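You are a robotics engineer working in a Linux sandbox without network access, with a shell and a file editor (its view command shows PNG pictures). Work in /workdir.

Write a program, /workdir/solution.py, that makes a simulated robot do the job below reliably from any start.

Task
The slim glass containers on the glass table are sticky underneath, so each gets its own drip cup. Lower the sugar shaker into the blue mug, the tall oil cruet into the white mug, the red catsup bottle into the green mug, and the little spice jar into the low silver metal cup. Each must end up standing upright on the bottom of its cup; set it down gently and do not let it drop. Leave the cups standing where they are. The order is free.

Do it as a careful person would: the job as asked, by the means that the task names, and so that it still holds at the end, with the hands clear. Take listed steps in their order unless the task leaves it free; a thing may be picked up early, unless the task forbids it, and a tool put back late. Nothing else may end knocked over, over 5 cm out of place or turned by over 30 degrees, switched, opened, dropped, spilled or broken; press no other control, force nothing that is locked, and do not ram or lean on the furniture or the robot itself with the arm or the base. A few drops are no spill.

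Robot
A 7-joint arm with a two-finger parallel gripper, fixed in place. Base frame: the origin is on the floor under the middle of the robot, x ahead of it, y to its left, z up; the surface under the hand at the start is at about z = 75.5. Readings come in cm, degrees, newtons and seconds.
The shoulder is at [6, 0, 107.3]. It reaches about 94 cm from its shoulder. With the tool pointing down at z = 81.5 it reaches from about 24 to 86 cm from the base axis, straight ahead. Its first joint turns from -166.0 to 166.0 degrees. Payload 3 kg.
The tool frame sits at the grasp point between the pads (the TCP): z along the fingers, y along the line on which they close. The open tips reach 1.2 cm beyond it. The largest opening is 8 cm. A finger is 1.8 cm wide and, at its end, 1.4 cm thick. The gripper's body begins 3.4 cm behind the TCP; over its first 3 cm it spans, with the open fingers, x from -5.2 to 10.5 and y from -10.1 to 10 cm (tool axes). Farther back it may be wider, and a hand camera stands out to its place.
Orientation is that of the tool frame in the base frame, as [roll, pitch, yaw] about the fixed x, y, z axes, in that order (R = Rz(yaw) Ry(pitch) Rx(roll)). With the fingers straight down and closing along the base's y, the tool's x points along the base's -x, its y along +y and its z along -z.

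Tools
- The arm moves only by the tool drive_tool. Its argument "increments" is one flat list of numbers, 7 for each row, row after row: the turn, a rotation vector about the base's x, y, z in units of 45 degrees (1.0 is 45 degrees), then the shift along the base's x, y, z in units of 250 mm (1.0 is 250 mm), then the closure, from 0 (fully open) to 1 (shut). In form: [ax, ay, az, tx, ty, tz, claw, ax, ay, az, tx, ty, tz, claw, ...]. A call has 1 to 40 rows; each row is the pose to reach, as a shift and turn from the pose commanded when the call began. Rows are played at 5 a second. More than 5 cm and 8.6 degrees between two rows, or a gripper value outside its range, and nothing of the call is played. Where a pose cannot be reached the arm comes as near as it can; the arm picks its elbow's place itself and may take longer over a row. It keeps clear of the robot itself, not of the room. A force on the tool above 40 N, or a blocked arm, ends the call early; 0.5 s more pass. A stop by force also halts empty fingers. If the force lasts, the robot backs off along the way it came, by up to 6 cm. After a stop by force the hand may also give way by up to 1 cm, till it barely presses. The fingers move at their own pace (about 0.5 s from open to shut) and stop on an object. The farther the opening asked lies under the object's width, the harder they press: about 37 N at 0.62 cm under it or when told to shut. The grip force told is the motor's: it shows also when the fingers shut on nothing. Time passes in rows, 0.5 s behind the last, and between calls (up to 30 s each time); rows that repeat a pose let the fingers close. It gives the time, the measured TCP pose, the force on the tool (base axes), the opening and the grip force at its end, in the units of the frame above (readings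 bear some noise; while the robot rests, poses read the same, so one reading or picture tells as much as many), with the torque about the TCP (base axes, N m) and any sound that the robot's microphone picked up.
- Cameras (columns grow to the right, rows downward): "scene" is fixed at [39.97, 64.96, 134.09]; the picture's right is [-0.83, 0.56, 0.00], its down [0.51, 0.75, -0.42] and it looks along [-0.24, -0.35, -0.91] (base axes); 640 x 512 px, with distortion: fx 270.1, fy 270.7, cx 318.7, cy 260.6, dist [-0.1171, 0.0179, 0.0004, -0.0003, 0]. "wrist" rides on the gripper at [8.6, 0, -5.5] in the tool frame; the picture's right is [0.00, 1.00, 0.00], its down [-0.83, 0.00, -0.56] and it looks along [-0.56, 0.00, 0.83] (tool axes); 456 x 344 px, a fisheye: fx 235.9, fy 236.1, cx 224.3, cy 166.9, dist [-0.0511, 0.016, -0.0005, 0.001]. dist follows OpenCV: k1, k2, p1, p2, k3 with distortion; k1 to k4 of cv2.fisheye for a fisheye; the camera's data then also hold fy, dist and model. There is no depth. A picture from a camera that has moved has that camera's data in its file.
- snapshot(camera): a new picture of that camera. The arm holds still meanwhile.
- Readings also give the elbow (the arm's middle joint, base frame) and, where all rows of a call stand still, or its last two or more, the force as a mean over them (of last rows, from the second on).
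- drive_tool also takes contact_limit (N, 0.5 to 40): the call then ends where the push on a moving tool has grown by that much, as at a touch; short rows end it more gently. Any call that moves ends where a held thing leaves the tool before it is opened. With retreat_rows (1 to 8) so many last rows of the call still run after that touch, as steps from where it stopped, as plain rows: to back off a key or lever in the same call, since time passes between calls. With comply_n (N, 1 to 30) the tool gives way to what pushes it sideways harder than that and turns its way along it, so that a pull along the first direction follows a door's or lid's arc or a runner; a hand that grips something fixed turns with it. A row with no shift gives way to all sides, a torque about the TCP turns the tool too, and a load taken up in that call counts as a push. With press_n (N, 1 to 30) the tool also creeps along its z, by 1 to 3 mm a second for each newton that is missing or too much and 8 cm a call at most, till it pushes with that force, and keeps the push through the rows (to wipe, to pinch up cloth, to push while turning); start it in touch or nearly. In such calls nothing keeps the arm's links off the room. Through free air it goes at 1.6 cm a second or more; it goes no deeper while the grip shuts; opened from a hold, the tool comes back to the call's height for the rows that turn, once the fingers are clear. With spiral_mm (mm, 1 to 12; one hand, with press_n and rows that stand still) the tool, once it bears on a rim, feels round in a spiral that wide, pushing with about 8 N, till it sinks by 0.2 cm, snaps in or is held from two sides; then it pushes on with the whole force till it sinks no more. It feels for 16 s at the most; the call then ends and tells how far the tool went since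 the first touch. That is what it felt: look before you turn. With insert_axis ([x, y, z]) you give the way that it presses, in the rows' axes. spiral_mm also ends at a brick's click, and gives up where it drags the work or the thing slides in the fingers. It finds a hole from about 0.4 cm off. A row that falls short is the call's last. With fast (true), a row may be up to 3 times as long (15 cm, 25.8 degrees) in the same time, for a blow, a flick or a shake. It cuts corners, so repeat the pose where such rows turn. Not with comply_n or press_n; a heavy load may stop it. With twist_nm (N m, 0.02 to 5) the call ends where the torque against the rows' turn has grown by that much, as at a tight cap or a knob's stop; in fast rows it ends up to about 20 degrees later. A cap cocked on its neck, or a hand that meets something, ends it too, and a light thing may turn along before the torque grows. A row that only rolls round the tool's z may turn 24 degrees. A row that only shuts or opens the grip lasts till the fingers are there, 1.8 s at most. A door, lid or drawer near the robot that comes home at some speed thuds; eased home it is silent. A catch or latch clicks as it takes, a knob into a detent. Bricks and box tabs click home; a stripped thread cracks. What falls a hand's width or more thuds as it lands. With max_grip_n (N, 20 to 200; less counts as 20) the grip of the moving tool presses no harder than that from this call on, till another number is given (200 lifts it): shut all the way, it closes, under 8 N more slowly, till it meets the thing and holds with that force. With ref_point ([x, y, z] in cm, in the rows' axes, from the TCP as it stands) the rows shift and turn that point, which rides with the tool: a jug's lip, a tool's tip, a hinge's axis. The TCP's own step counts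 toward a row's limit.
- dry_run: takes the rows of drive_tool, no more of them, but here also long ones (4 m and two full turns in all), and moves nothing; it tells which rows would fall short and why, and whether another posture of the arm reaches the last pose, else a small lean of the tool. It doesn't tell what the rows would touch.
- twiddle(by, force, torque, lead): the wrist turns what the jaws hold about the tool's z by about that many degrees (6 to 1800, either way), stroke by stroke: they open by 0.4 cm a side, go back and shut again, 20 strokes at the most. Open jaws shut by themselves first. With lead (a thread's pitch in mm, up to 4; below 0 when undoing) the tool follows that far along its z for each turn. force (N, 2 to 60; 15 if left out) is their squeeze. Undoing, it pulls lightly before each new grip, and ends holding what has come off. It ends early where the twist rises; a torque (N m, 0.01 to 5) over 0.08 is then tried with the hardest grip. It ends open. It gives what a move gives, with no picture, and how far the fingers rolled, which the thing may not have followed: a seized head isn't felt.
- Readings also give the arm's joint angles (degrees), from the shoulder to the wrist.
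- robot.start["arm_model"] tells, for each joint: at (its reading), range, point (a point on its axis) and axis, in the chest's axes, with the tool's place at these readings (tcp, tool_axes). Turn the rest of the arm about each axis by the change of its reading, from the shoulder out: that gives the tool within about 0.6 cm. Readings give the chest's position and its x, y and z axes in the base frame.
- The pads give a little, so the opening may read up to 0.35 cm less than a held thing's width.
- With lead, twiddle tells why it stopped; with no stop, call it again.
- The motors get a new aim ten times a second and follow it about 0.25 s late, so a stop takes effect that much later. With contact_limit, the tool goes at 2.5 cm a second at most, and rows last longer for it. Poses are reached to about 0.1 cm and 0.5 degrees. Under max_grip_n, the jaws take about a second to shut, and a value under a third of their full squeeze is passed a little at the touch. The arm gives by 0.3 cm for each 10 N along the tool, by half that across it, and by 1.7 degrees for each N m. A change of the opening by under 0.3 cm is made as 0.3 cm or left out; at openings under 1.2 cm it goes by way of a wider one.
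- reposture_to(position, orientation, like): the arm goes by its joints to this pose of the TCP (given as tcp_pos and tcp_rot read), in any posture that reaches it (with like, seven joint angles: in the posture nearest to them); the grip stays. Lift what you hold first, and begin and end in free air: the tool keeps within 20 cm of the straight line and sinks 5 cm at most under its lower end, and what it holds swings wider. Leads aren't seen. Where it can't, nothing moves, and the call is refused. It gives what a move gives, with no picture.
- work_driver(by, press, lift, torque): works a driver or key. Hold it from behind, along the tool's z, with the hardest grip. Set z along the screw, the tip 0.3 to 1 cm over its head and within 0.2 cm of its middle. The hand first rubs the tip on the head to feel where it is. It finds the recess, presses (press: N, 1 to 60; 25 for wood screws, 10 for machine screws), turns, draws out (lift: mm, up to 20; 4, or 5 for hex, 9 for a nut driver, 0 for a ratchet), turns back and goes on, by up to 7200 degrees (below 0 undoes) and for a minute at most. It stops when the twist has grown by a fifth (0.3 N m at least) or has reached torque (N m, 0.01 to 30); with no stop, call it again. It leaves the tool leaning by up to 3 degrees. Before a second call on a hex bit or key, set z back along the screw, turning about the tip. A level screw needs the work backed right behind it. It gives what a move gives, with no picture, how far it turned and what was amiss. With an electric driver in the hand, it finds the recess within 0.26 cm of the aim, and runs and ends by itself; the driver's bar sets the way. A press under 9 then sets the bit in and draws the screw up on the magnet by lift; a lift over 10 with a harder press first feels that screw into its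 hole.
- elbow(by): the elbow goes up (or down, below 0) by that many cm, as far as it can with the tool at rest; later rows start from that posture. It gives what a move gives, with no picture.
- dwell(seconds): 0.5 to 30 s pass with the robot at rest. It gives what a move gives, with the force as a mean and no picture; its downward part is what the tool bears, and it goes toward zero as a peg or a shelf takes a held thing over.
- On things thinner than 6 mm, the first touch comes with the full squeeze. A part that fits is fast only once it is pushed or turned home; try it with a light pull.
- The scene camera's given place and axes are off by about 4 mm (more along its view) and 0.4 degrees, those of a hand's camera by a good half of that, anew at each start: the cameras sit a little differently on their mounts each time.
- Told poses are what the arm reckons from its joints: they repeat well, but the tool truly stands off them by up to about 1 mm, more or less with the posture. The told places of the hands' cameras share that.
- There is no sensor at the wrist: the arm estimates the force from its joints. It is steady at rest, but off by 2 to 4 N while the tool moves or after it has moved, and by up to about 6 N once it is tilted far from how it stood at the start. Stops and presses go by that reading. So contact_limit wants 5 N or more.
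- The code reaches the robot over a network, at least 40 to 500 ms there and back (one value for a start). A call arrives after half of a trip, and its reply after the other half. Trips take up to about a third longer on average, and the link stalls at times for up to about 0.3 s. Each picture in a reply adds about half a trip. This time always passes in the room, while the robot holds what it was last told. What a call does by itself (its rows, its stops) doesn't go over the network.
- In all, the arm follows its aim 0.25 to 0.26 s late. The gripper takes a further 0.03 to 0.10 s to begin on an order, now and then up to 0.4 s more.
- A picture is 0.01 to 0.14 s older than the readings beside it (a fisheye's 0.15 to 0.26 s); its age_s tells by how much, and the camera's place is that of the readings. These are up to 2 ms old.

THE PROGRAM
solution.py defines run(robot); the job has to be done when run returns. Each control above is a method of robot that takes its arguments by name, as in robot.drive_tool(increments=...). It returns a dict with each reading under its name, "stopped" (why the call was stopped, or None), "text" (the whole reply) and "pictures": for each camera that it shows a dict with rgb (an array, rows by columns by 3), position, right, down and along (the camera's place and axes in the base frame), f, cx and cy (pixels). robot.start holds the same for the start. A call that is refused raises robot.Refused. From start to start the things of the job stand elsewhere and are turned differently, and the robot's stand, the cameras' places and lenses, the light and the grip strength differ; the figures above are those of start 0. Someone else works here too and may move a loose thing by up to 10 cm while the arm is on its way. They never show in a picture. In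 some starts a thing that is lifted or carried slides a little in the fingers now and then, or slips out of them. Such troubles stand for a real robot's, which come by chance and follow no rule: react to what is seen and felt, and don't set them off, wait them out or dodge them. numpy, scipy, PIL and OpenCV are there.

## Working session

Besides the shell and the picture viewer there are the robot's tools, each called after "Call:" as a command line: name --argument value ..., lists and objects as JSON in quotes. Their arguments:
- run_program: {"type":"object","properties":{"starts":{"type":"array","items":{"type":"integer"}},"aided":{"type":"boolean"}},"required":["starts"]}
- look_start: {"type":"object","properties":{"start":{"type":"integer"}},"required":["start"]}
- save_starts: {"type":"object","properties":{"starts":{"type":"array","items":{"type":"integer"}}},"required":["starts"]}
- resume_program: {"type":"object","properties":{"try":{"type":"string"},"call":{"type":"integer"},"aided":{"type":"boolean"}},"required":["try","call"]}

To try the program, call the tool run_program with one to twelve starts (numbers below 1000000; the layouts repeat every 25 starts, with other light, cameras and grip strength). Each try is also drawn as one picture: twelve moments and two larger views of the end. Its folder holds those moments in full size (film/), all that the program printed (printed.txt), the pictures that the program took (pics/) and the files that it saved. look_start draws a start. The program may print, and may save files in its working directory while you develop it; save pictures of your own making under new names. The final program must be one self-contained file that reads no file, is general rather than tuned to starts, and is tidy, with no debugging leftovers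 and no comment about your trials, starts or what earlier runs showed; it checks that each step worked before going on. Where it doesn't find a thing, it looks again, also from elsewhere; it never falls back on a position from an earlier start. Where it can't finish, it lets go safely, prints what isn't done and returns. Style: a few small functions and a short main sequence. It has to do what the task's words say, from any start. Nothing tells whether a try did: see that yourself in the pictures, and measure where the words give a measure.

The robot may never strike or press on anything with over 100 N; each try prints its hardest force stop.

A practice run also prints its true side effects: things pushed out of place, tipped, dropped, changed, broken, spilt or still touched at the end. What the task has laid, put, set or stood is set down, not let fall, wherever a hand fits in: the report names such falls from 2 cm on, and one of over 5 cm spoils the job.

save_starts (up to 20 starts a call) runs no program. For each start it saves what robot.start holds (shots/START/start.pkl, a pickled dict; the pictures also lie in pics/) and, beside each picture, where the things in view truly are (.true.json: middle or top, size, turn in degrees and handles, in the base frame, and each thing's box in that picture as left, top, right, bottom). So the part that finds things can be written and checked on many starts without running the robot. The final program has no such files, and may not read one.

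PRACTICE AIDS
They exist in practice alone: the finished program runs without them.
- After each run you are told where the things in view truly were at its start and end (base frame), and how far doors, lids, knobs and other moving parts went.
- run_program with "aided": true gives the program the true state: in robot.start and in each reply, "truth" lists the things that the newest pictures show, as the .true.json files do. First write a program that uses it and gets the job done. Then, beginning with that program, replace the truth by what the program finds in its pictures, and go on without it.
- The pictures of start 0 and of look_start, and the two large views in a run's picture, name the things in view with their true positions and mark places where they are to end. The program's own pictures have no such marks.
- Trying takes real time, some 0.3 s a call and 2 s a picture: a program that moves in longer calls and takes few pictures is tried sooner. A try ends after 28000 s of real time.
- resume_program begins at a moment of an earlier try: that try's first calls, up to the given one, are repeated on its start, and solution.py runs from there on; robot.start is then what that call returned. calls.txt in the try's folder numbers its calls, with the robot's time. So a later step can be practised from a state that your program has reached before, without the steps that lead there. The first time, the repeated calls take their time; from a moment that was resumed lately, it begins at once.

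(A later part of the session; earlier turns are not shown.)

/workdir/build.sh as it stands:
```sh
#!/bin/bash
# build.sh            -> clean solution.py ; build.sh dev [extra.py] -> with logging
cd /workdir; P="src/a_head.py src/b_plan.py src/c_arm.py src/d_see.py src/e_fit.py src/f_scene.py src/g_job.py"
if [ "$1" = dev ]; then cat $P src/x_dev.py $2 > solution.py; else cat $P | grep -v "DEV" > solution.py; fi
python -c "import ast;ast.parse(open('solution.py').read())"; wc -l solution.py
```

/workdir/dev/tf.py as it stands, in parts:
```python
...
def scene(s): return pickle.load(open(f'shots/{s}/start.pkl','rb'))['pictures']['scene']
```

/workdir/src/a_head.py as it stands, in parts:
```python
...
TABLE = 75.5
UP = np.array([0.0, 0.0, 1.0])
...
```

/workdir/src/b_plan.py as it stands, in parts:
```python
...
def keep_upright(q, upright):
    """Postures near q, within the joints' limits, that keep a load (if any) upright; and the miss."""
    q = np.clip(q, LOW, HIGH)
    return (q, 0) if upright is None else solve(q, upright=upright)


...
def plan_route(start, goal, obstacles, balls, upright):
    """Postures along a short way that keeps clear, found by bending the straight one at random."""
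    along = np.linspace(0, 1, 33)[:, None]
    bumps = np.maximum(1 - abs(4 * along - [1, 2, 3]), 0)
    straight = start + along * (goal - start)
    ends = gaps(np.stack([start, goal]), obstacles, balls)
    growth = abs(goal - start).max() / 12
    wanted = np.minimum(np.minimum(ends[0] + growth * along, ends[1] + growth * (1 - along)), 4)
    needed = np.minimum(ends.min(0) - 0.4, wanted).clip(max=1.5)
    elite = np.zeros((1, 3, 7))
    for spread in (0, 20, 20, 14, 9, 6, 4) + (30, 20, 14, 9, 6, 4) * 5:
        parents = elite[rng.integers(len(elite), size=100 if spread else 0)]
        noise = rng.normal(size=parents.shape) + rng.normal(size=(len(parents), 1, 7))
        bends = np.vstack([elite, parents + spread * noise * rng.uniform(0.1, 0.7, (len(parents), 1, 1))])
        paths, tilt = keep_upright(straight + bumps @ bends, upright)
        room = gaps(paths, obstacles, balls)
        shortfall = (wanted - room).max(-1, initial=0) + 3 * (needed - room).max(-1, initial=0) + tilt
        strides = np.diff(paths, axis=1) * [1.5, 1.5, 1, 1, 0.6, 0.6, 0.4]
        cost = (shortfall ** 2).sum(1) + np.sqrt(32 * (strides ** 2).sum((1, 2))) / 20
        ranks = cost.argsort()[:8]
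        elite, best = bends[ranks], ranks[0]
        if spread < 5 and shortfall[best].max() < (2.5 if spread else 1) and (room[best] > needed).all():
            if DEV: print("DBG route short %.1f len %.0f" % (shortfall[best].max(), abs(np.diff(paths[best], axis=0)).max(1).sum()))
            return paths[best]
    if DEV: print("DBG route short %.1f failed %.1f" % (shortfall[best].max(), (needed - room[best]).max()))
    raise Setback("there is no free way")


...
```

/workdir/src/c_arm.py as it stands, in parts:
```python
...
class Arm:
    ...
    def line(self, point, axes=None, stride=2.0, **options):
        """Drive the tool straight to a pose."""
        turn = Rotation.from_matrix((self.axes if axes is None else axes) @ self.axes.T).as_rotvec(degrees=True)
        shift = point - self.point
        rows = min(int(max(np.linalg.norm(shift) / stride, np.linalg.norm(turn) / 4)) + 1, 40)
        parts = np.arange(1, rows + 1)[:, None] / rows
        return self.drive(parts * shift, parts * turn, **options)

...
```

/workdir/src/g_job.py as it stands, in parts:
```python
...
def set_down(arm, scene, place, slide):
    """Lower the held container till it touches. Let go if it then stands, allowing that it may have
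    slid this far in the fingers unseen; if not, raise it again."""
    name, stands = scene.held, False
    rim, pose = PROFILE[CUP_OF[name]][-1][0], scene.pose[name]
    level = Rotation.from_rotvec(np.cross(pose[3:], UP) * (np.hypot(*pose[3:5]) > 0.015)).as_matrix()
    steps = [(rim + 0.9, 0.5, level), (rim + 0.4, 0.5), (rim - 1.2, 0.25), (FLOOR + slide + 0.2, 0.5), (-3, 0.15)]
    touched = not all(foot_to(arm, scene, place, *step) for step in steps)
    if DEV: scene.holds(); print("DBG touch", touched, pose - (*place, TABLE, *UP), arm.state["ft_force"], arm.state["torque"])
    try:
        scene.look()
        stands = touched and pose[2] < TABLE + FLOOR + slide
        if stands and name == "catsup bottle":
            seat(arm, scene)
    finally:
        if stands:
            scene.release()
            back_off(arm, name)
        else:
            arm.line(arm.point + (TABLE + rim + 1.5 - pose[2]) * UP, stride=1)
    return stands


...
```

Call:
run_program --starts '[202,222,203,204,214,220,200,205,206,213,216,217]' --aided false

```text
start 202: the program ran to its end; ended at 400 s after 233 calls; force stops 0; side effects: none; picture: runs/022_start202/film.png
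truly, at the start (base frame, cm): sugar shaker middle [78.0, -4.6, 82.2], turned 40.0 degrees; mug top [75.8, 10.9, 76.1], turned 5.0 degrees; spice jar middle [39.6, 24.0, 80.5], turned 112.0 degrees; grounds cup top [67.0, 55.9, 75.9], turned -41.0 degrees; oil cruet middle [60.8, 4.7, 86.5], turned -43.0 degrees; mug top [81.9, 24.2, 76.1], turned 147.0 degrees; catsup bottle middle [45.0, 13.0, 86.1], turned 180.0 degrees; mug top [61.4, 20.7, 76.1], turned 112.0 degrees; iron chair middle [33.2, 57.8, 73.0], turned -90.0 degrees; mug middle [60.8, 22.1, 80.3], turned 112.0 degrees; cruet stopper middle [60.8, 4.7, 100.8], turned -43.0 degrees; quilted mat middle [41.5, 62.4, 75.6], its own corners [[26.6, 84.8, 74.8], [25.2, 42.6, 75.6], [55.7, 40.6, 75.7], [57.1, 82.9, 75.8]], 100% lying open
truly, at the end (base frame, cm): sugar shaker middle [75.8, 10.9, 82.8], turned 57.0 degrees; mug top [75.8, 10.9, 76.1], turned 5.0 degrees; spice jar middle [67.3, 55.7, 80.9], turned 165.0 degrees; grounds cup top [67.0, 55.9, 75.9], turned -41.0 degrees; oil cruet middle [81.9, 24.2, 87.1], turned -52.0 degrees; mug top [81.9, 24.2, 76.1], turned 147.0 degrees; catsup bottle middle [61.3, 20.7, 86.7], turned -176.0 degrees; mug top [61.3, 20.7, 76.1], turned 112.0 degrees
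  30.4 EVENT believe oil cruet off [-1.54  1.62]
  73.5 Setback: the oil cruet cannot be seen where expected.
 182.0 EVENT believe green mug off [-0.65 -0.59]
 249.9 EVENT slide catsup bottle 1.409857402031943
 329.8 EVENT swing spice jar -3.829521280153486 touches 4 wall 1367

start 222: the program ran to its end; ended at 578 s after 301 calls; force stops 0; side effects: none; picture: runs/022_start222/film.png
truly, at the start (base frame, cm): sugar shaker middle [44.2, 30.8, 82.2], turned 33.0 degrees; mug top [52.5, 54.4, 76.1], turned -2.0 degrees; spice jar middle [13.0, 59.4, 80.5], turned 137.0 degrees; grounds cup top [44.6, 75.3, 75.9], turned -172.0 degrees; oil cruet middle [56.0, 38.3, 86.5], turned -5.0 degrees; mug top [37.7, 49.7, 76.1], turned 80.0 degrees; catsup bottle middle [20.0, 48.0, 86.1], turned -180.0 degrees; mug top [26.0, 65.0, 76.1], turned 180.0 degrees; shaker cap middle [44.2, 30.8, 88.5], turned 33.0 degrees; cruet stopper middle [56.0, 38.3, 100.8], turned -5.0 degrees; mug middle [38.0, 51.2, 80.3], turned 80.0 degrees; mug middle [54.1, 54.3, 80.3], turned -2.0 degrees; mug middle [24.4, 65.0, 80.3], turned 180.0 degrees; tin cup middle [44.6, 75.3, 78.5], turned -172.0 degrees
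truly, at the end (base frame, cm): sugar shaker middle [52.4, 54.3, 82.8], turned 52.0 degrees; mug top [52.5, 54.4, 76.1], turned -2.0 degrees; spice jar middle [44.5, 75.4, 80.9], turned -126.0 degrees; oil cruet middle [37.6, 49.8, 87.1], turned 19.0 degrees; catsup bottle middle [26.0, 65.0, 86.7], turned -179.0 degrees; mug top [26.0, 65.0, 76.1], turned 180.0 degrees; cruet stopper middle [37.6, 49.8, 101.4], turned 19.0 degrees
  75.9 EVENT slide catsup bottle 1.3071098285264255
 126.9 EVENT believe blue mug off [-0.61  0.84]
 158.6 Setback: the blue mug cannot be seen where expected.
 220.8 EVENT believe white mug off [-1.11  2.58]
 254.8 Setback: the white mug cannot be seen where expected.
 449.2 EVENT believe oil cruet off [ 0.88 -0.07]
 464.7 Setback: the oil cruet cannot be seen where expected. touches 5 wall 1930

start 203: the program ran to its end; ended at 241 s after 109 calls; force stops 0; side effects: syrup is still touched; picture: runs/022_start203/film.png
truly, at the start (base frame, cm): sugar shaker middle [45.8, 40.5, 82.2], turned 31.0 degrees; mug top [57.3, 44.0, 76.1], turned 5.0 degrees; spice jar middle [14.4, 61.8, 80.5], turned 87.0 degrees; grounds cup top [56.9, 60.8, 75.9], turned -2.0 degrees; oil cruet middle [37.0, 46.0, 86.5], turned -163.0 degrees; mug top [35.6, 57.4, 76.1], turned 87.0 degrees; catsup bottle middle [20.0, 48.0, 86.1], turned 180.0 degrees; mug top [26.0, 65.0, 76.1], turned 180.0 degrees; shaker cap middle [45.8, 40.5, 88.5], turned 31.0 degrees; cruet stopper middle [37.0, 46.0, 100.8], turned -163.0 degrees; mug middle [58.9, 44.1, 80.3], turned 5.0 degrees; shopping list middle [71.0, 34.0, 75.6], its own corners [[76.2, 39.3, 75.5], [63.9, 36.0, 75.5], [65.9, 28.7, 75.5], [78.1, 31.9, 75.5]], 100%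 lying open
truly, at the end (base frame, cm): sugar shaker middle [45.8, 40.5, 82.2], turned 31.0 degrees; mug top [57.3, 44.0, 76.1], turned 5.0 degrees; spice jar middle [14.4, 61.8, 80.5], turned 87.0 degrees; grounds cup top [56.9, 60.8, 75.9], turned -2.0 degrees; oil cruet middle [37.0, 46.0, 86.5], turned -163.0 degrees; mug top [35.6, 57.4, 76.1], turned 87.0 degrees; catsup bottle middle [26.6, 65.3, 97.4], turned -158.0 degrees; cruet stopper middle [37.0, 46.0, 100.8], turned -163.0 degrees; mug middle [35.7, 58.9, 80.3], turned 87.0 degrees; shaker cap middle [45.8, 40.5, 88.5], turned 31.0 degrees; tin cup middle [56.9, 60.8, 78.5], turned -2.0 degrees; iron chair middle [8.3, 92.8, 73.0], turned -90.0 degrees
  73.4 EVENT swing catsup bottle -3.7950467892487314
  92.1 Setback: there is no free way.
  96.7 Setback: there is no free way.
 102.0 Setback: there is no free way.
 106.6 Setback: there is no free way.
 112.1 Setback: there is no free way.
 117.5 Setback: there is no free way.
 122.5 Setback: there is no free way.
 127.9 Setback: there is no free way.
 132.5 Setback: there is no free way.
 137.3 Setback: there is no free way.
 143.0 Setback: there is no free way.
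 148.1 Setback: there is no free way.
 153.5 Setback: there is no free way.
 158.7 Setback: there is no free way.
 163.3 Setback: there is no free way.
 168.0 Setback: there is no free way.
 172.8 Setback: there is no free way.
 178.4 Setback: there is no free way.
 183.2 Setback: there is no free way.
 188.3 Setback: there is no free way.
 193.2 Setback: there is no free way.
 198.5 Setback: there is no free way.
 203.6 Setback: there is no free way.
 208.4 Setback: there is no free way.
 213.5 Setback: there is no free way.
 218.6 Setback: there is no free way.
 223.9 Setback: there is no free way.
 229.6 Setback: there is no free way.
 235.3 Setback: there is no free way.
 240.7 Setback: there is no free way.
 240.7 The spice jar is NOT in the metal cup.
 240.7 The sugar shaker is NOT in the blue mug.
 240.7 The catsup bottle is NOT in the green mug.
 240.7 The oil cruet is NOT in the white mug. touches 1 wall 967

start 204: the program ran to its end; ended at 551 s after 305 calls; force stops 0; side effects: none; picture: runs/022_start204/film.png
truly, at the start (base frame, cm): sugar shaker middle [26.4, 31.5, 82.2], turned 41.0 degrees; mug top [54.7, 34.5, 76.1], turned -136.0 degrees; spice jar middle [23.2, 67.2, 80.5], turned -36.0 degrees; grounds cup top [60.8, 59.7, 75.9], turned -144.0 degrees; oil cruet middle [22.8, 46.7, 86.5], turned 93.0 degrees; mug top [51.6, 53.5, 76.1], turned -138.0 degrees; catsup bottle middle [26.9, 55.2, 86.1], turned 135.0 degrees; mug top [38.8, 62.9, 76.1], turned 129.0 degrees; cruet stopper middle [22.8, 46.7, 100.8], turned 93.0 degrees; shaker cap middle [26.4, 31.5, 88.5], turned 41.0 degrees; mug middle [37.8, 64.1, 80.3], turned 129.0 degrees
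truly, at the end (base frame, cm): sugar shaker middle [54.5, 34.7, 82.8], turned 23.0 degrees; spice jar middle [60.9, 59.9, 80.9], turned 26.0 degrees; grounds cup top [60.8, 59.7, 75.9], turned -144.0 degrees; oil cruet middle [51.5, 53.6, 87.1], turned 51.0 degrees; catsup bottle middle [38.7, 62.9, 86.7], turned 165.0 degrees
  74.5 EVENT swing sugar shaker 2.822260728729077
 104.8 EVENT believe green mug off [-0.78 -0.69]
 130.1 Setback: the green mug cannot be seen where expected.
 278.7 EVENT believe spice jar off [ 2.4  -3.63]
 296.3 Setback: the spice jar cannot be seen where expected.
 431.3 EVENT slip oil cruet
 437.1 Setback: the oil cruet did not come up. touches 5 wall 1802

start 214: the program ran to its end; ended at 590 s after 358 calls; force stops 0; side effects: none; picture: runs/022_start214/film.png
truly, at the start (base frame, cm): sugar shaker middle [34.2, 35.5, 82.2], turned 36.0 degrees; mug top [62.6, 53.2, 76.1], turned -54.0 degrees; spice jar middle [18.0, 63.2, 80.5], turned 166.0 degrees; grounds cup top [54.0, 73.1, 75.9], turned -47.0 degrees; oil cruet middle [37.3, 47.2, 86.5], turned -111.0 degrees; catsup bottle middle [25.0, 48.0, 86.1], turned 180.0 degrees; mug top [31.0, 65.0, 76.1], turned 180.0 degrees; shaker cap middle [34.2, 35.5, 88.5], turned 36.0 degrees; cruet stopper middle [37.3, 47.2, 100.8], turned -111.0 degrees; mug middle [43.4, 58.8, 80.3], turned 110.0 degrees; mug middle [63.5, 51.9, 80.3], turned -54.0 degrees
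truly, at the end (base frame, cm): sugar shaker middle [62.4, 53.2, 82.8], turned 45.0 degrees; spice jar middle [54.0, 73.0, 80.9], turned -128.0 degrees; grounds cup top [54.0, 73.1, 75.9], turned -47.0 degrees; oil cruet middle [44.0, 57.4, 87.1], turned -116.0 degrees; catsup bottle middle [31.1, 65.0, 86.7], turned -179.0 degrees; cruet stopper middle [44.0, 57.4, 101.4], turned -116.0 degrees; shaker cap middle [62.4, 53.2, 89.1], turned 45.0 degrees
  30.4 EVENT believe spice jar off [-1.87  0.12]
  64.5 Setback: the spice jar cannot be seen where expected.
 128.6 EVENT swing catsup bottle 3.9617228306353423
 183.1 Setback: the catsup bottle did not go into the green mug.
 378.1 EVENT believe blue mug off [-3.56 -0.92]
 459.2 Setback: the blue mug cannot be seen where expected. touches 12 wall 1998

start 220: the program ran to its end; ended at 459 s after 271 calls; force stops 0; side effects: none; picture: runs/022_start220/film.png
truly, at the start (base frame, cm): sugar shaker middle [42.6, 36.7, 82.2], turned 104.0 degrees; mug top [56.0, 73.0, 76.1], turned -93.0 degrees; spice jar middle [6.3, 57.6, 80.5], turned 32.0 degrees; grounds cup top [44.5, 78.7, 75.9], turned -133.0 degrees; oil cruet middle [19.1, 43.4, 86.5], turned 26.0 degrees; mug top [49.8, 50.4, 76.1], turned -166.0 degrees; catsup bottle middle [15.0, 53.0, 86.1], turned 180.0 degrees; mug top [37.3, 64.4, 76.1], turned 179.0 degrees; cruet stopper middle [19.1, 43.4, 100.8], turned 26.0 degrees; shaker cap middle [42.6, 36.7, 88.5], turned 104.0 degrees; mug middle [35.8, 64.4, 80.3], turned 179.0 degrees; mug middle [48.3, 50.0, 80.3], turned -166.0 degrees; tin cup middle [44.5, 78.7, 78.5], turned -133.0 degrees
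truly, at the end (base frame, cm): sugar shaker middle [56.0, 73.0, 82.8], turned 133.0 degrees; spice jar middle [44.1, 78.4, 80.9], turned 45.0 degrees; oil cruet middle [49.8, 50.4, 87.1], turned -25.0 degrees; catsup bottle middle [37.3, 64.3, 86.7], turned 177.0 degrees; cruet stopper middle [49.8, 50.4, 101.4], turned -25.0 degrees
  69.3 EVENT slip sugar shaker
  74.6 Setback: the sugar shaker did not come up.
 147.3 EVENT slide oil cruet 1.0212690212377256
 260.6 EVENT swing spice jar 4.488967149978337
 309.2 EVENT believe catsup bottle off [-0.88 -0.57]
 326.1 Setback: the catsup bottle cannot be seen where expected. touches 4 wall 1528

start 200: the program ran to its end; ended at 327 s after 146 calls; force stops 0; side effects: oil cruet is still touched; picture: runs/022_start200/film.png
truly, at the start (base frame, cm): sugar shaker middle [56.0, 30.2, 82.2], turned 116.0 degrees; spice jar middle [14.3, 49.7, 80.5], turned 22.0 degrees; grounds cup top [46.5, 73.9, 75.9], turned 71.0 degrees; oil cruet middle [38.3, 45.3, 86.5], turned -105.0 degrees; catsup bottle middle [25.0, 48.0, 86.1], turned 180.0 degrees; mug top [45.1, 61.8, 76.1], turned -91.0 degrees; cruet stopper middle [38.3, 45.3, 100.8], turned -105.0 degrees; shaker cap middle [56.0, 30.2, 88.5], turned 116.0 degrees; mug middle [56.0, 44.0, 80.3], turned -175.0 degrees; mug middle [45.1, 60.2, 80.3], turned -91.0 degrees
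truly, at the end (base frame, cm): sugar shaker middle [56.0, 30.2, 82.2], turned 116.0 degrees; spice jar middle [46.4, 74.1, 80.9], turned 90.0 degrees; oil cruet middle [59.9, 71.1, 97.6], turned -131.0 degrees; catsup bottle middle [25.0, 48.0, 86.1], turned 180.0 degrees; mug top [45.1, 61.8, 76.1], turned -91.0 degrees; cruet stopper middle [59.6, 70.0, 111.9], turned -131.0 degrees; mug middle [59.9, 68.8, 80.3], turned -93.0 degrees; tin cup middle [46.5, 73.9, 78.5], turned 71.0 degrees; mug middle [45.1, 60.2, 80.3], turned -91.0 degrees; mug middle [56.0, 44.0, 80.3], turned -175.0 degrees; quilted mat middle [86.0, 61.8, 75.7], its own corners [[70.5, 83.2, 75.8], [72.1, 41.0, 75.7], [100.7, 41.1, 75.0], [99.1, 83.2, 75.7]], 100% lying open; onion middle [79.0, 98.0, 79.5], turned -40.0 degrees; shaker cap middle [56.0, 30.2, 88.5], turned 116.0 degrees
  71.2 EVENT slide spice jar 0.8715054087664499
 149.2 EVENT swing oil cruet -4.894391037208921
 173.7 Setback: there is no free way.
 179.1 Setback: there is no free way.
 183.6 Setback: there is no free way.
 188.7 Setback: there is no free way.
 193.4 Setback: there is no free way.
 199.3 Setback: there is no free way.
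 205.1 Setback: there is no free way.
 211.1 Setback: there is no free way.
 217.1 Setback: there is no free way.
 222.8 Setback: there is no free way.
 228.0 Setback: there is no free way.
 233.4 Setback: there is no free way.
 239.4 Setback: there is no free way.
 245.1 Setback: there is no free way.
 250.8 Setback: there is no free way.
 255.7 Setback: there is no free way.
 261.2 Setback: there is no free way.
 267.2 Setback: there is no free way.
 273.0 Setback: there is no free way.
 278.0 Setback: there is no free way.
 283.8 Setback: there is no free way.
 289.6 Setback: there is no free way.
 294.9 Setback: there is no free way.
 300.9 Setback: there is no free way.
 306.8 Setback: there is no free way.
 312.3 Setback: there is no free way.
 317.1 Setback: there is no free way.
 321.6 Setback: there is no free way.
 326.3 Setback: there is no free way.
 326.3 The sugar shaker is NOT in the blue mug.
 326.3 The catsup bottle is NOT in the green mug.
 326.3 The oil cruet is NOT in the white mug. touches 2 wall 1293

start 205: the program ran to its end; ended at 481 s after 261 calls; force stops 0; side effects: none; picture: runs/022_start205/film.png
truly, at the start (base frame, cm): sugar shaker middle [48.5, 43.5, 82.2], turned 127.0 degrees; spice jar middle [7.1, 63.1, 80.5], turned 75.0 degrees; grounds cup top [41.8, 76.8, 75.9], turned -111.0 degrees; oil cruet middle [28.8, 43.3, 86.5], turned 75.0 degrees; catsup bottle middle [20.0, 53.0, 86.1], turned 180.0 degrees; mug top [21.2, 63.4, 76.1], turned -11.0 degrees; cruet stopper middle [28.8, 43.3, 100.8], turned 75.0 degrees; shaker cap middle [48.5, 43.5, 88.5], turned 127.0 degrees; mug middle [38.6, 56.6, 80.3], turned -96.0 degrees; mug middle [52.7, 55.6, 80.3], turned 62.0 degrees; mug middle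 [22.8, 63.1, 80.3], turned -11.0 degrees
truly, at the end (base frame, cm): sugar shaker middle [51.8, 54.4, 82.8], turned 96.0 degrees; spice jar middle [41.8, 76.6, 80.9], turned 162.0 degrees; grounds cup top [41.8, 76.8, 75.9], turned -111.0 degrees; oil cruet middle [38.8, 58.4, 87.1], turned 58.0 degrees; catsup bottle middle [21.2, 63.4, 86.7], turned 170.0 degrees; cruet stopper middle [38.8, 58.4, 101.4], turned 58.0 degrees
  35.2 EVENT believe green mug off [ 2.62 -3.47]
  82.4 Setback: the green mug cannot be seen where expected.
 214.6 EVENT believe white mug off [-1.49  0.66]
 288.2 EVENT swing spice jar 2.8478661655505415
 366.9 Setback: the white mug cannot be seen where expected.
 441.2 EVENT slide oil cruet 1.3994829797023836 touches 5 wall 1614

start 206: the program ran to its end; ended at 526 s after 281 calls; force stops 0; side effects: none; picture: runs/022_start206/film.png
truly, at the start (base frame, cm): sugar shaker middle [30.7, 40.2, 82.2], turned -14.0 degrees; mug top [51.3, 46.2, 76.1], turned 105.0 degrees; spice jar middle [16.8, 79.8, 80.5], turned -113.0 degrees; grounds cup top [54.7, 70.7, 75.9], turned 58.0 degrees; oil cruet middle [13.3, 49.8, 86.5], turned 161.0 degrees; mug top [25.0, 54.9, 76.1], turned 56.0 degrees; catsup bottle middle [12.7, 62.2, 86.1], turned 135.0 degrees; cruet stopper middle [13.3, 49.8, 100.8], turned 161.0 degrees
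truly, at the end (base frame, cm): sugar shaker middle [50.7, 47.4, 82.8], turned -23.0 degrees; spice jar middle [54.7, 70.7, 80.9], turned -48.0 degrees; oil cruet middle [25.0, 55.0, 87.1], turned 142.0 degrees; catsup bottle middle [42.2, 60.6, 86.7], turned 104.0 degrees; shaker cap middle [50.7, 47.4, 89.1], turned -23.0 degrees; cruet stopper middle [25.0, 55.0, 101.4], turned 142.0 degrees
  76.8 EVENT swing sugar shaker 4.394589244892361
 106.9 Setback: the sugar shaker cannot be seen where expected.
 175.0 EVENT slide oil cruet 1.312650127955749
 205.3 EVENT believe spice jar off [-0.27  0.98]
 293.4 EVENT believe green mug off [ 4.12 -1.53]
 338.3 Setback: the green mug cannot be seen where expected. touches 5 wall 1838

start 213: the program ran to its end; ended at 533 s after 278 calls; force stops 0; side effects: none; picture: runs/022_start213/film.png
truly, at the start (base frame, cm): sugar shaker middle [37.8, 27.3, 82.2], turned 77.0 degrees; mug top [54.2, 50.6, 76.1], turned 100.0 degrees; spice jar middle [12.7, 41.9, 80.5], turned -94.0 degrees; grounds cup top [43.7, 60.5, 75.9], turned -1.0 degrees; oil cruet middle [33.8, 37.5, 86.5], turned 100.0 degrees; mug top [41.8, 49.2, 76.1], turned -91.0 degrees; catsup bottle middle [20.0, 43.0, 86.1], turned -180.0 degrees; mug top [21.9, 56.7, 76.1], turned -7.0 degrees; shaker cap middle [37.8, 27.3, 88.5], turned 77.0 degrees; cruet stopper middle [33.8, 37.5, 100.8], turned 100.0 degrees
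truly, at the end (base frame, cm): sugar shaker middle [54.1, 50.6, 82.8], turned 96.0 degrees; mug top [54.2, 50.6, 76.1], turned 100.0 degrees; spice jar middle [43.7, 60.6, 80.9], turned -40.0 degrees; oil cruet middle [41.6, 49.3, 87.1], turned 86.0 degrees; catsup bottle middle [21.9, 56.7, 86.7], turned 173.0 degrees; cruet stopper middle [41.6, 49.3, 101.4], turned 86.0 degrees
  37.4 EVENT believe catsup bottle off [ 3.05 -2.92]
  80.0 Setback: the catsup bottle cannot be seen where expected.
 191.4 EVENT believe oil cruet off [1.21 1.16]
 282.0 EVENT slide sugar shaker 1.427547327076184
 334.9 Setback: the oil cruet cannot be seen where expected.
 416.2 EVENT slip oil cruet
 422.3 Setback: the oil cruet did not come up. touches 4 wall 1630

start 216: the program ran to its end; ended at 241 s after 107 calls; force stops 0; side effects: syrup is still touched; picture: runs/022_start216/film.png
truly, at the start (base frame, cm): sugar shaker middle [43.2, 27.6, 82.2], turned 149.0 degrees; mug top [53.6, 51.1, 76.1], turned 133.0 degrees; spice jar middle [11.9, 39.6, 80.5], turned -173.0 degrees; grounds cup top [48.1, 71.2, 75.9], turned -49.0 degrees; oil cruet middle [39.6, 36.5, 86.5], turned -66.0 degrees; mug top [34.4, 54.9, 76.1], turned 9.0 degrees; catsup bottle middle [20.0, 43.0, 86.1], turned -180.0 degrees; mug top [23.0, 54.7, 76.1], turned -153.0 degrees; shaker cap middle [43.2, 27.6, 88.5], turned 149.0 degrees; cruet stopper middle [39.6, 36.5, 100.8], turned -66.0 degrees; shopping list middle [71.0, 29.0, 75.6], its own corners [[76.2, 34.3, 75.5], [63.9, 31.0, 75.5], [65.8, 23.7, 75.5], [78.1, 27.0, 75.5]], 100% lying open; mug middle [52.5, 52.2, 80.3], turned 133.0 degrees
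truly, at the end (base frame, cm): sugar shaker middle [43.2, 27.6, 82.2], turned 149.0 degrees; mug top [53.6, 51.1, 76.1], turned 133.0 degrees; spice jar middle [11.9, 39.6, 80.5], turned -173.0 degrees; grounds cup top [48.1, 71.2, 75.9], turned -49.0 degrees; oil cruet middle [39.6, 36.5, 86.5], turned -66.0 degrees; mug top [34.4, 54.9, 76.1], turned 9.0 degrees; catsup bottle middle [23.6, 55.0, 97.3], turned -178.0 degrees; cruet stopper middle [39.6, 36.5, 100.8], turned -66.0 degrees; mug middle [21.6, 54.0, 80.3], turned -153.0 degrees; mug middle [35.9, 55.1, 80.3], turned 9.0 degrees; shaker cap middle [43.2, 27.6, 88.5], turned 149.0 degrees; mug middle [52.5, 52.2, 80.3], turned 133.0 degrees; tin cup middle [48.1, 71.2, 78.5], turned -49.0 degrees
  69.1 EVENT swing catsup bottle -4.352471257935726
  87.4 Setback: there is no free way.
  91.3 Setback: there is no free way.
  96.4 Setback: there is no free way.
 101.1 Setback: there is no free way.
 105.7 Setback: there is no free way.
 110.3 Setback: there is no free way.
 115.6 Setback: there is no free way.
 121.2 Setback: there is no free way.
 126.6 Setback: there is no free way.
 131.9 Setback: there is no free way.
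 136.9 Setback: there is no free way.
 142.2 Setback: there is no free way.
 146.8 Setback: there is no free way.
 152.2 Setback: there is no free way.
 157.3 Setback: there is no free way.
 162.8 Setback: there is no free way.
 168.2 Setback: there is no free way.
 174.2 Setback: there is no free way.
 179.8 Setback: there is no free way.
 185.4 Setback: there is no free way.
 191.1 Setback: there is no free way.
 195.9 Setback: there is no free way.
 201.9 Setback: there is no free way.
 207.5 Setback: there is no free way.
 213.1 Setback: there is no free way.
 218.8 Setback: there is no free way.
 224.3 Setback: there is no free way.
 230.2 Setback: there is no free way.
 235.3 Setback: there is no free way.
 240.7 Setback: there is no free way.
 240.7 The spice jar is NOT in the metal cup.
 240.7 The sugar shaker is NOT in the blue mug.
 240.7 The catsup bottle is NOT in the green mug.
 240.7 The oil cruet is NOT in the white mug. touches 1 wall 1030

start 217: the program ran to its end; ended at 656 s after 348 calls; force stops 0; side effects: none; picture: runs/022_start217/film.png
truly, at the start (base frame, cm): sugar shaker middle [58.5, 40.3, 82.2], turned 83.0 degrees; mug top [59.6, 65.3, 76.1], turned -174.0 degrees; spice jar middle [6.9, 65.8, 80.5], turned 145.0 degrees; grounds cup top [42.5, 77.4, 75.9], turned 71.0 degrees; oil cruet middle [30.9, 48.8, 86.5], turned -3.0 degrees; mug top [39.0, 58.0, 76.1], turned 179.0 degrees; catsup bottle middle [20.0, 53.0, 86.1], turned -180.0 degrees; mug top [22.8, 63.8, 76.1], turned 84.0 degrees; shaker cap middle [58.5, 40.3, 88.5], turned 83.0 degrees; cruet stopper middle [30.9, 48.8, 100.8], turned -3.0 degrees; mug middle [37.4, 58.0, 80.3], turned 179.0 degrees; shopping list middle [71.0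, 39.0, 75.6], its own corners [[76.2, 44.3, 75.5], [63.9, 41.0, 75.5], [65.8, 33.7, 75.5], [78.1, 37.0, 75.5]], 100% lying open
truly, at the end (base frame, cm): sugar shaker middle [59.5, 65.4, 82.8], turned 87.0 degrees; mug top [59.6, 65.3, 76.1], turned -174.0 degrees; spice jar middle [42.4, 77.4, 80.9], turned -156.0 degrees; oil cruet middle [38.9, 58.2, 87.1], turned -23.0 degrees; mug top [39.0, 58.0, 76.1], turned 179.0 degrees; catsup bottle middle [22.8, 63.8, 86.7], turned -170.0 degrees; mug top [22.8, 63.8, 76.1], turned 84.0 degrees; cruet stopper middle [38.9, 58.2, 101.4], turned -23.0 degrees
  31.9 EVENT believe green mug off [-1.98 -2.81]
  71.9 EVENT swing sugar shaker 2.790293857038901
 113.2 Setback: the green mug cannot be seen where expected.
 284.9 EVENT believe spice jar off [-2.04 -0.57]
 382.2 Setback: the spice jar cannot be seen where expected.
 538.6 EVENT slip oil cruet
 544.0 Setback: the oil cruet did not come up. touches 5 wall 2153
```

```bash
cd /workdir; for s in 203 200 216; do grep -v "DBG found" runs/022_start$s/log.txt | awk '/EVENT swing/{p=1} p{print; n++} n>15{exit}' | cut -c1-180; echo; done; grep -v "DBG found\|DBG route" runs/022_start214/log.txt | awk '/EVENT swing/{p=1} p{print; n++} n>40{exit}' | cut -c1-180; grep -v "DBG found\|DBG route" runs/022_start206/log.txt | awk '/EVENT swing/{p=1} p{print; n++} n>22{exit}' | cut -c1-180
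```

```text
  73.4 EVENT swing catsup bottle -3.7950467892487314
  75.5 DBG view seen 1.00 room 3.3 far 11 dist 39
  75.5 DBG route short 0.6 len 24
  80.3 DBG see green mug 0.65 225 
  80.3 DBG see catsup bottle 0.26 180 
  80.3 DBG route short 0.8 len 6
  84.4 DBG see catsup bottle 0.37 175 
  89.4 DBG touch True [-0.06  0.    9.27  0.   -0.   -0.  ] [1.7, 0.4, -2.3] [-0.09, 0.11, -0.24]
  90.6 DBG see catsup bottle 0.50 178 
  92.1 DBG view seen 1.00 room 3.7 far 13 dist 39
  92.1 DBG route short 11.5 failed 2.8
  92.1 Setback: there is no free way.
  96.7 DBG see catsup bottle 0.51 180 
  96.7 DBG route short 11.3 failed 2.7
  96.7 Setback: there is no free way.
 102.0 DBG see catsup bottle 0.51 182 

 149.2 EVENT swing oil cruet -4.894391037208921
 151.3 DBG view seen 1.00 room 2.5 far 15 dist 39
 151.3 DBG route short 0.0 len 67
 161.3 DBG see white mug 0.68 195 
 161.3 DBG see oil cruet 0.35 586 
 161.3 DBG route short 0.4 len 12
 166.0 DBG see oil cruet 0.47 586 
 170.9 DBG touch True [-0.06  0.05  9.37  0.    0.   -0.  ] [-1.9, -2.4, -1.1] [-0.26, -0.14, -0.31]
 172.1 DBG see oil cruet 0.49 592 
 173.7 DBG view seen 1.00 room 2.5 far 14 dist 39
 173.7 DBG route short 18.4 failed 4.5
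 173.7 Setback: there is no free way.
 179.1 DBG see oil cruet 0.48 583 
 179.1 DBG route short 18.5 failed 4.5
 179.1 Setback: there is no free way.
 183.6 DBG see oil cruet 0.50 582 

  69.1 EVENT swing catsup bottle -4.352471257935726
  71.2 DBG view seen 1.00 room 3.1 far 10 dist 34
  71.2 DBG route short 0.7 len 26
  76.2 DBG see green mug 0.68 236 
  76.2 DBG see catsup bottle 0.43 483 
  76.2 DBG route short 0.0 len 7
  80.1 DBG see catsup bottle 0.48 489 
  84.8 DBG touch True [ 0.1   0.03  9.38 -0.    0.   -0.  ] [1.5, -0.4, -4.2] [0.15, 0.07, 0.02]
  86.0 DBG see catsup bottle 0.53 481 
  87.4 DBG view seen 1.00 room 3.1 far 9 dist 34
  87.4 DBG route short 8.6 failed 2.1
  87.4 Setback: there is no free way.
  91.3 DBG see catsup bottle 0.46 483 
  91.3 DBG route short 8.4 failed 2.0
  91.3 Setback: there is no free way.
  96.4 DBG see catsup bottle 0.47 483 

 128.6 EVENT swing catsup bottle 3.9617228306353423
 130.6 DBG view seen 1.00 room 3.4 far 14 dist 39
 135.1 DBG see green mug 0.65 230 
 135.1 DBG see catsup bottle 0.33 208 
 138.8 DBG see catsup bottle 0.39 219 [ 0.02  0.01 -0.3 ]
 142.9 DBG touch True [-0.08  0.01  9.08  0.   -0.   -0.  ] [1.8, 4.3, -7.0] [-0.22, 0.12, -0.17]
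 144.0 DBG see catsup bottle 0.32 223 
 145.2 DBG view seen 1.00 room 3.0 far 10 dist 38
 148.6 DBG see green mug 0.69 224 
 148.6 DBG see catsup bottle 0.38 213 
 152.4 DBG see catsup bottle 0.37 220 
 156.6 DBG touch True [ 0.01 -0.03  9.06  0.    0.   -0.  ] [-0.1, 0.6, -6.1] [-0.1, 0.04, 0.03]
 157.6 DBG see catsup bottle 0.41 218 
 162.8 DBG touch True [ 0.04 -0.03  9.11  0.    0.   -0.  ] [-0.1, 2.6, -7.5] [-0.2, -0.07, -0.16]
 163.9 DBG see catsup bottle 0.39 217 
 169.0 DBG touch True [-0.02 -0.    9.13  0.01  0.    0.  ] [-1.0, 0.8, -7.6] [0.22, -0.09, -0.15]
 170.1 DBG see catsup bottle 0.35 219 
 175.1 DBG touch True [ 0.   -0.08  9.22  0.01  0.01  0.  ] [-0.4, 0.6, -7.0] [-0.15, -0.08, 0.0]
 176.2 DBG see catsup bottle 0.37 215 
 180.8 DBG touch True [0.   0.01 9.31 0.01 0.01 0.  ] [-0.7, -0.1, -8.2] [0.05, -0.16, 0.14]
 181.9 DBG see catsup bottle 0.32 209 
 183.1 Setback: the catsup bottle did not go into the green mug.
 184.1 DBG see catsup bottle 0.43 214 
 189.0 DBG see catsup bottle 0.45 208 
 201.0 DBG touch True [ 0.01 -0.09 -0.19 -0.    0.    0.  ] [-0.7, 1.7, -7.0] [-0.15, 0.02, -0.06]
 202.1 DBG see catsup bottle 0.45 211 
 234.4 DBG in cup catsup bottle 0.14
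 234.4 DBG plan [('cat', 45, 3.5), ('spi', 60, 0.9), ('sug', 15, 2.6), ('oil', 80, 4.0)]
 263.7 DBG see spice jar 0.37 244 
 263.7 DBG see catsup bottle 0.58 273 
 266.3 DBG see catsup bottle 0.57 239 
 271.5 DBG grip catsup bottle 2.76 39.6
 273.5 DBG view seen 1.00 room 2.9 far 10 dist 38
 278.5 DBG see green mug 0.67 231 
 278.5 DBG see catsup bottle 0.42 205 
 282.1 DBG see catsup bottle 0.35 193 
 292.6 DBG touch True [ 0.07  0.06  0.68  0.   -0.   -0.  ] [0.8, 3.5, -6.3] [-0.09, -0.13, -0.15]
 293.7 DBG see catsup bottle 0.41 198 
 300.2 DBG tap -16 [ 0.01 -0.04  0.25]
 303.7 DBG view seen 1.00 room 6.0 far 0 dist 29
 305.7 DBG see green mug 0.64 220 
  76.8 EVENT swing sugar shaker 4.394589244892361
  78.8 DBG view seen 1.00 room 3.7 far 9 dist 26
  84.7 DBG see blue mug 0.70 261 
  84.7 DBG see sugar shaker 0.24 721 [ 0.01 -0.02 -0.3 ]
  88.6 DBG see sugar shaker 0.36 719 [ 0.01 -0.02 -0.3 ]
  99.8 DBG touch True [ 0.01 -0.03  0.6   0.    0.    0.  ] [0.6, 0.8, -2.4] [-0.09, 0.1, -0.04]
 100.9 DBG see blue mug 0.26 561 [0.  0.6 0. ]
 100.9 DBG see sugar shaker 0.30 509 [-0.  -0.  -0.4]
 104.7 DBG view seen 1.00 room 6.0 far 0 dist 21
 106.9 DBG see blue mug 0.47 344 [-0.4  0.6  0. ]
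 106.9 DBG see green mug 0.30 286 
 106.9 DBG see sugar shaker 0.26 395 [-0.4  0.4  0. ]
 106.9 Setback: the sugar shaker cannot be seen where expected.
 139.9 DBG in cup sugar shaker 0.50
 139.9 DBG plan [('oil', 80, 4.0), ('spi', 30, 1.9), ('cat', 0, 4.0)]
 166.9 DBG see oil cruet 0.57 605 
 169.9 DBG see oil cruet 0.51 715 
 175.0 DBG grip oil cruet 2.66 27.9
 175.0 EVENT slide oil cruet 1.312650127955749
 177.1 DBG view seen 1.00 room 3.4 far 41 dist 39
 181.9 DBG see white mug 0.61 215 
 181.9 DBG see oil cruet 0.44 623 
 187.0 DBG see oil cruet 0.49 557 [ 0.   -0.01 -1.5 ]
```

```bash
cd /workdir; python - <<'EOF'
def sub(f,a,b):
    s=open(f).read(); assert s.count(a)==1,(f,a,s.count(a)); open(f,'w').write(s.replace(a,b))
sub('src/b_plan.py','''    along = np.linspace(0, 1, 33)[:, None]
''','''    start, goal = keep_upright(np.stack([start, goal]), upright)[0]
    along = np.linspace(0, 1, 33)[:, None]
''')
sub('src/g_job.py','''    name, stands = scene.held, False
''','''    name, axes, stands = scene.held, arm.axes, False
''')
sub('src/g_job.py','''            arm.line(arm.point + (TABLE + rim + 1.5 - pose[2]) * UP, stride=1)
''','''            arm.line(arm.point + (TABLE + rim + 1.5 - pose[2]) * UP, stride=1)
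            arm.line(arm.point, axes)
''')
EOF
./build.sh dev src/x_evt.py
```

```text
1055 solution.py
```

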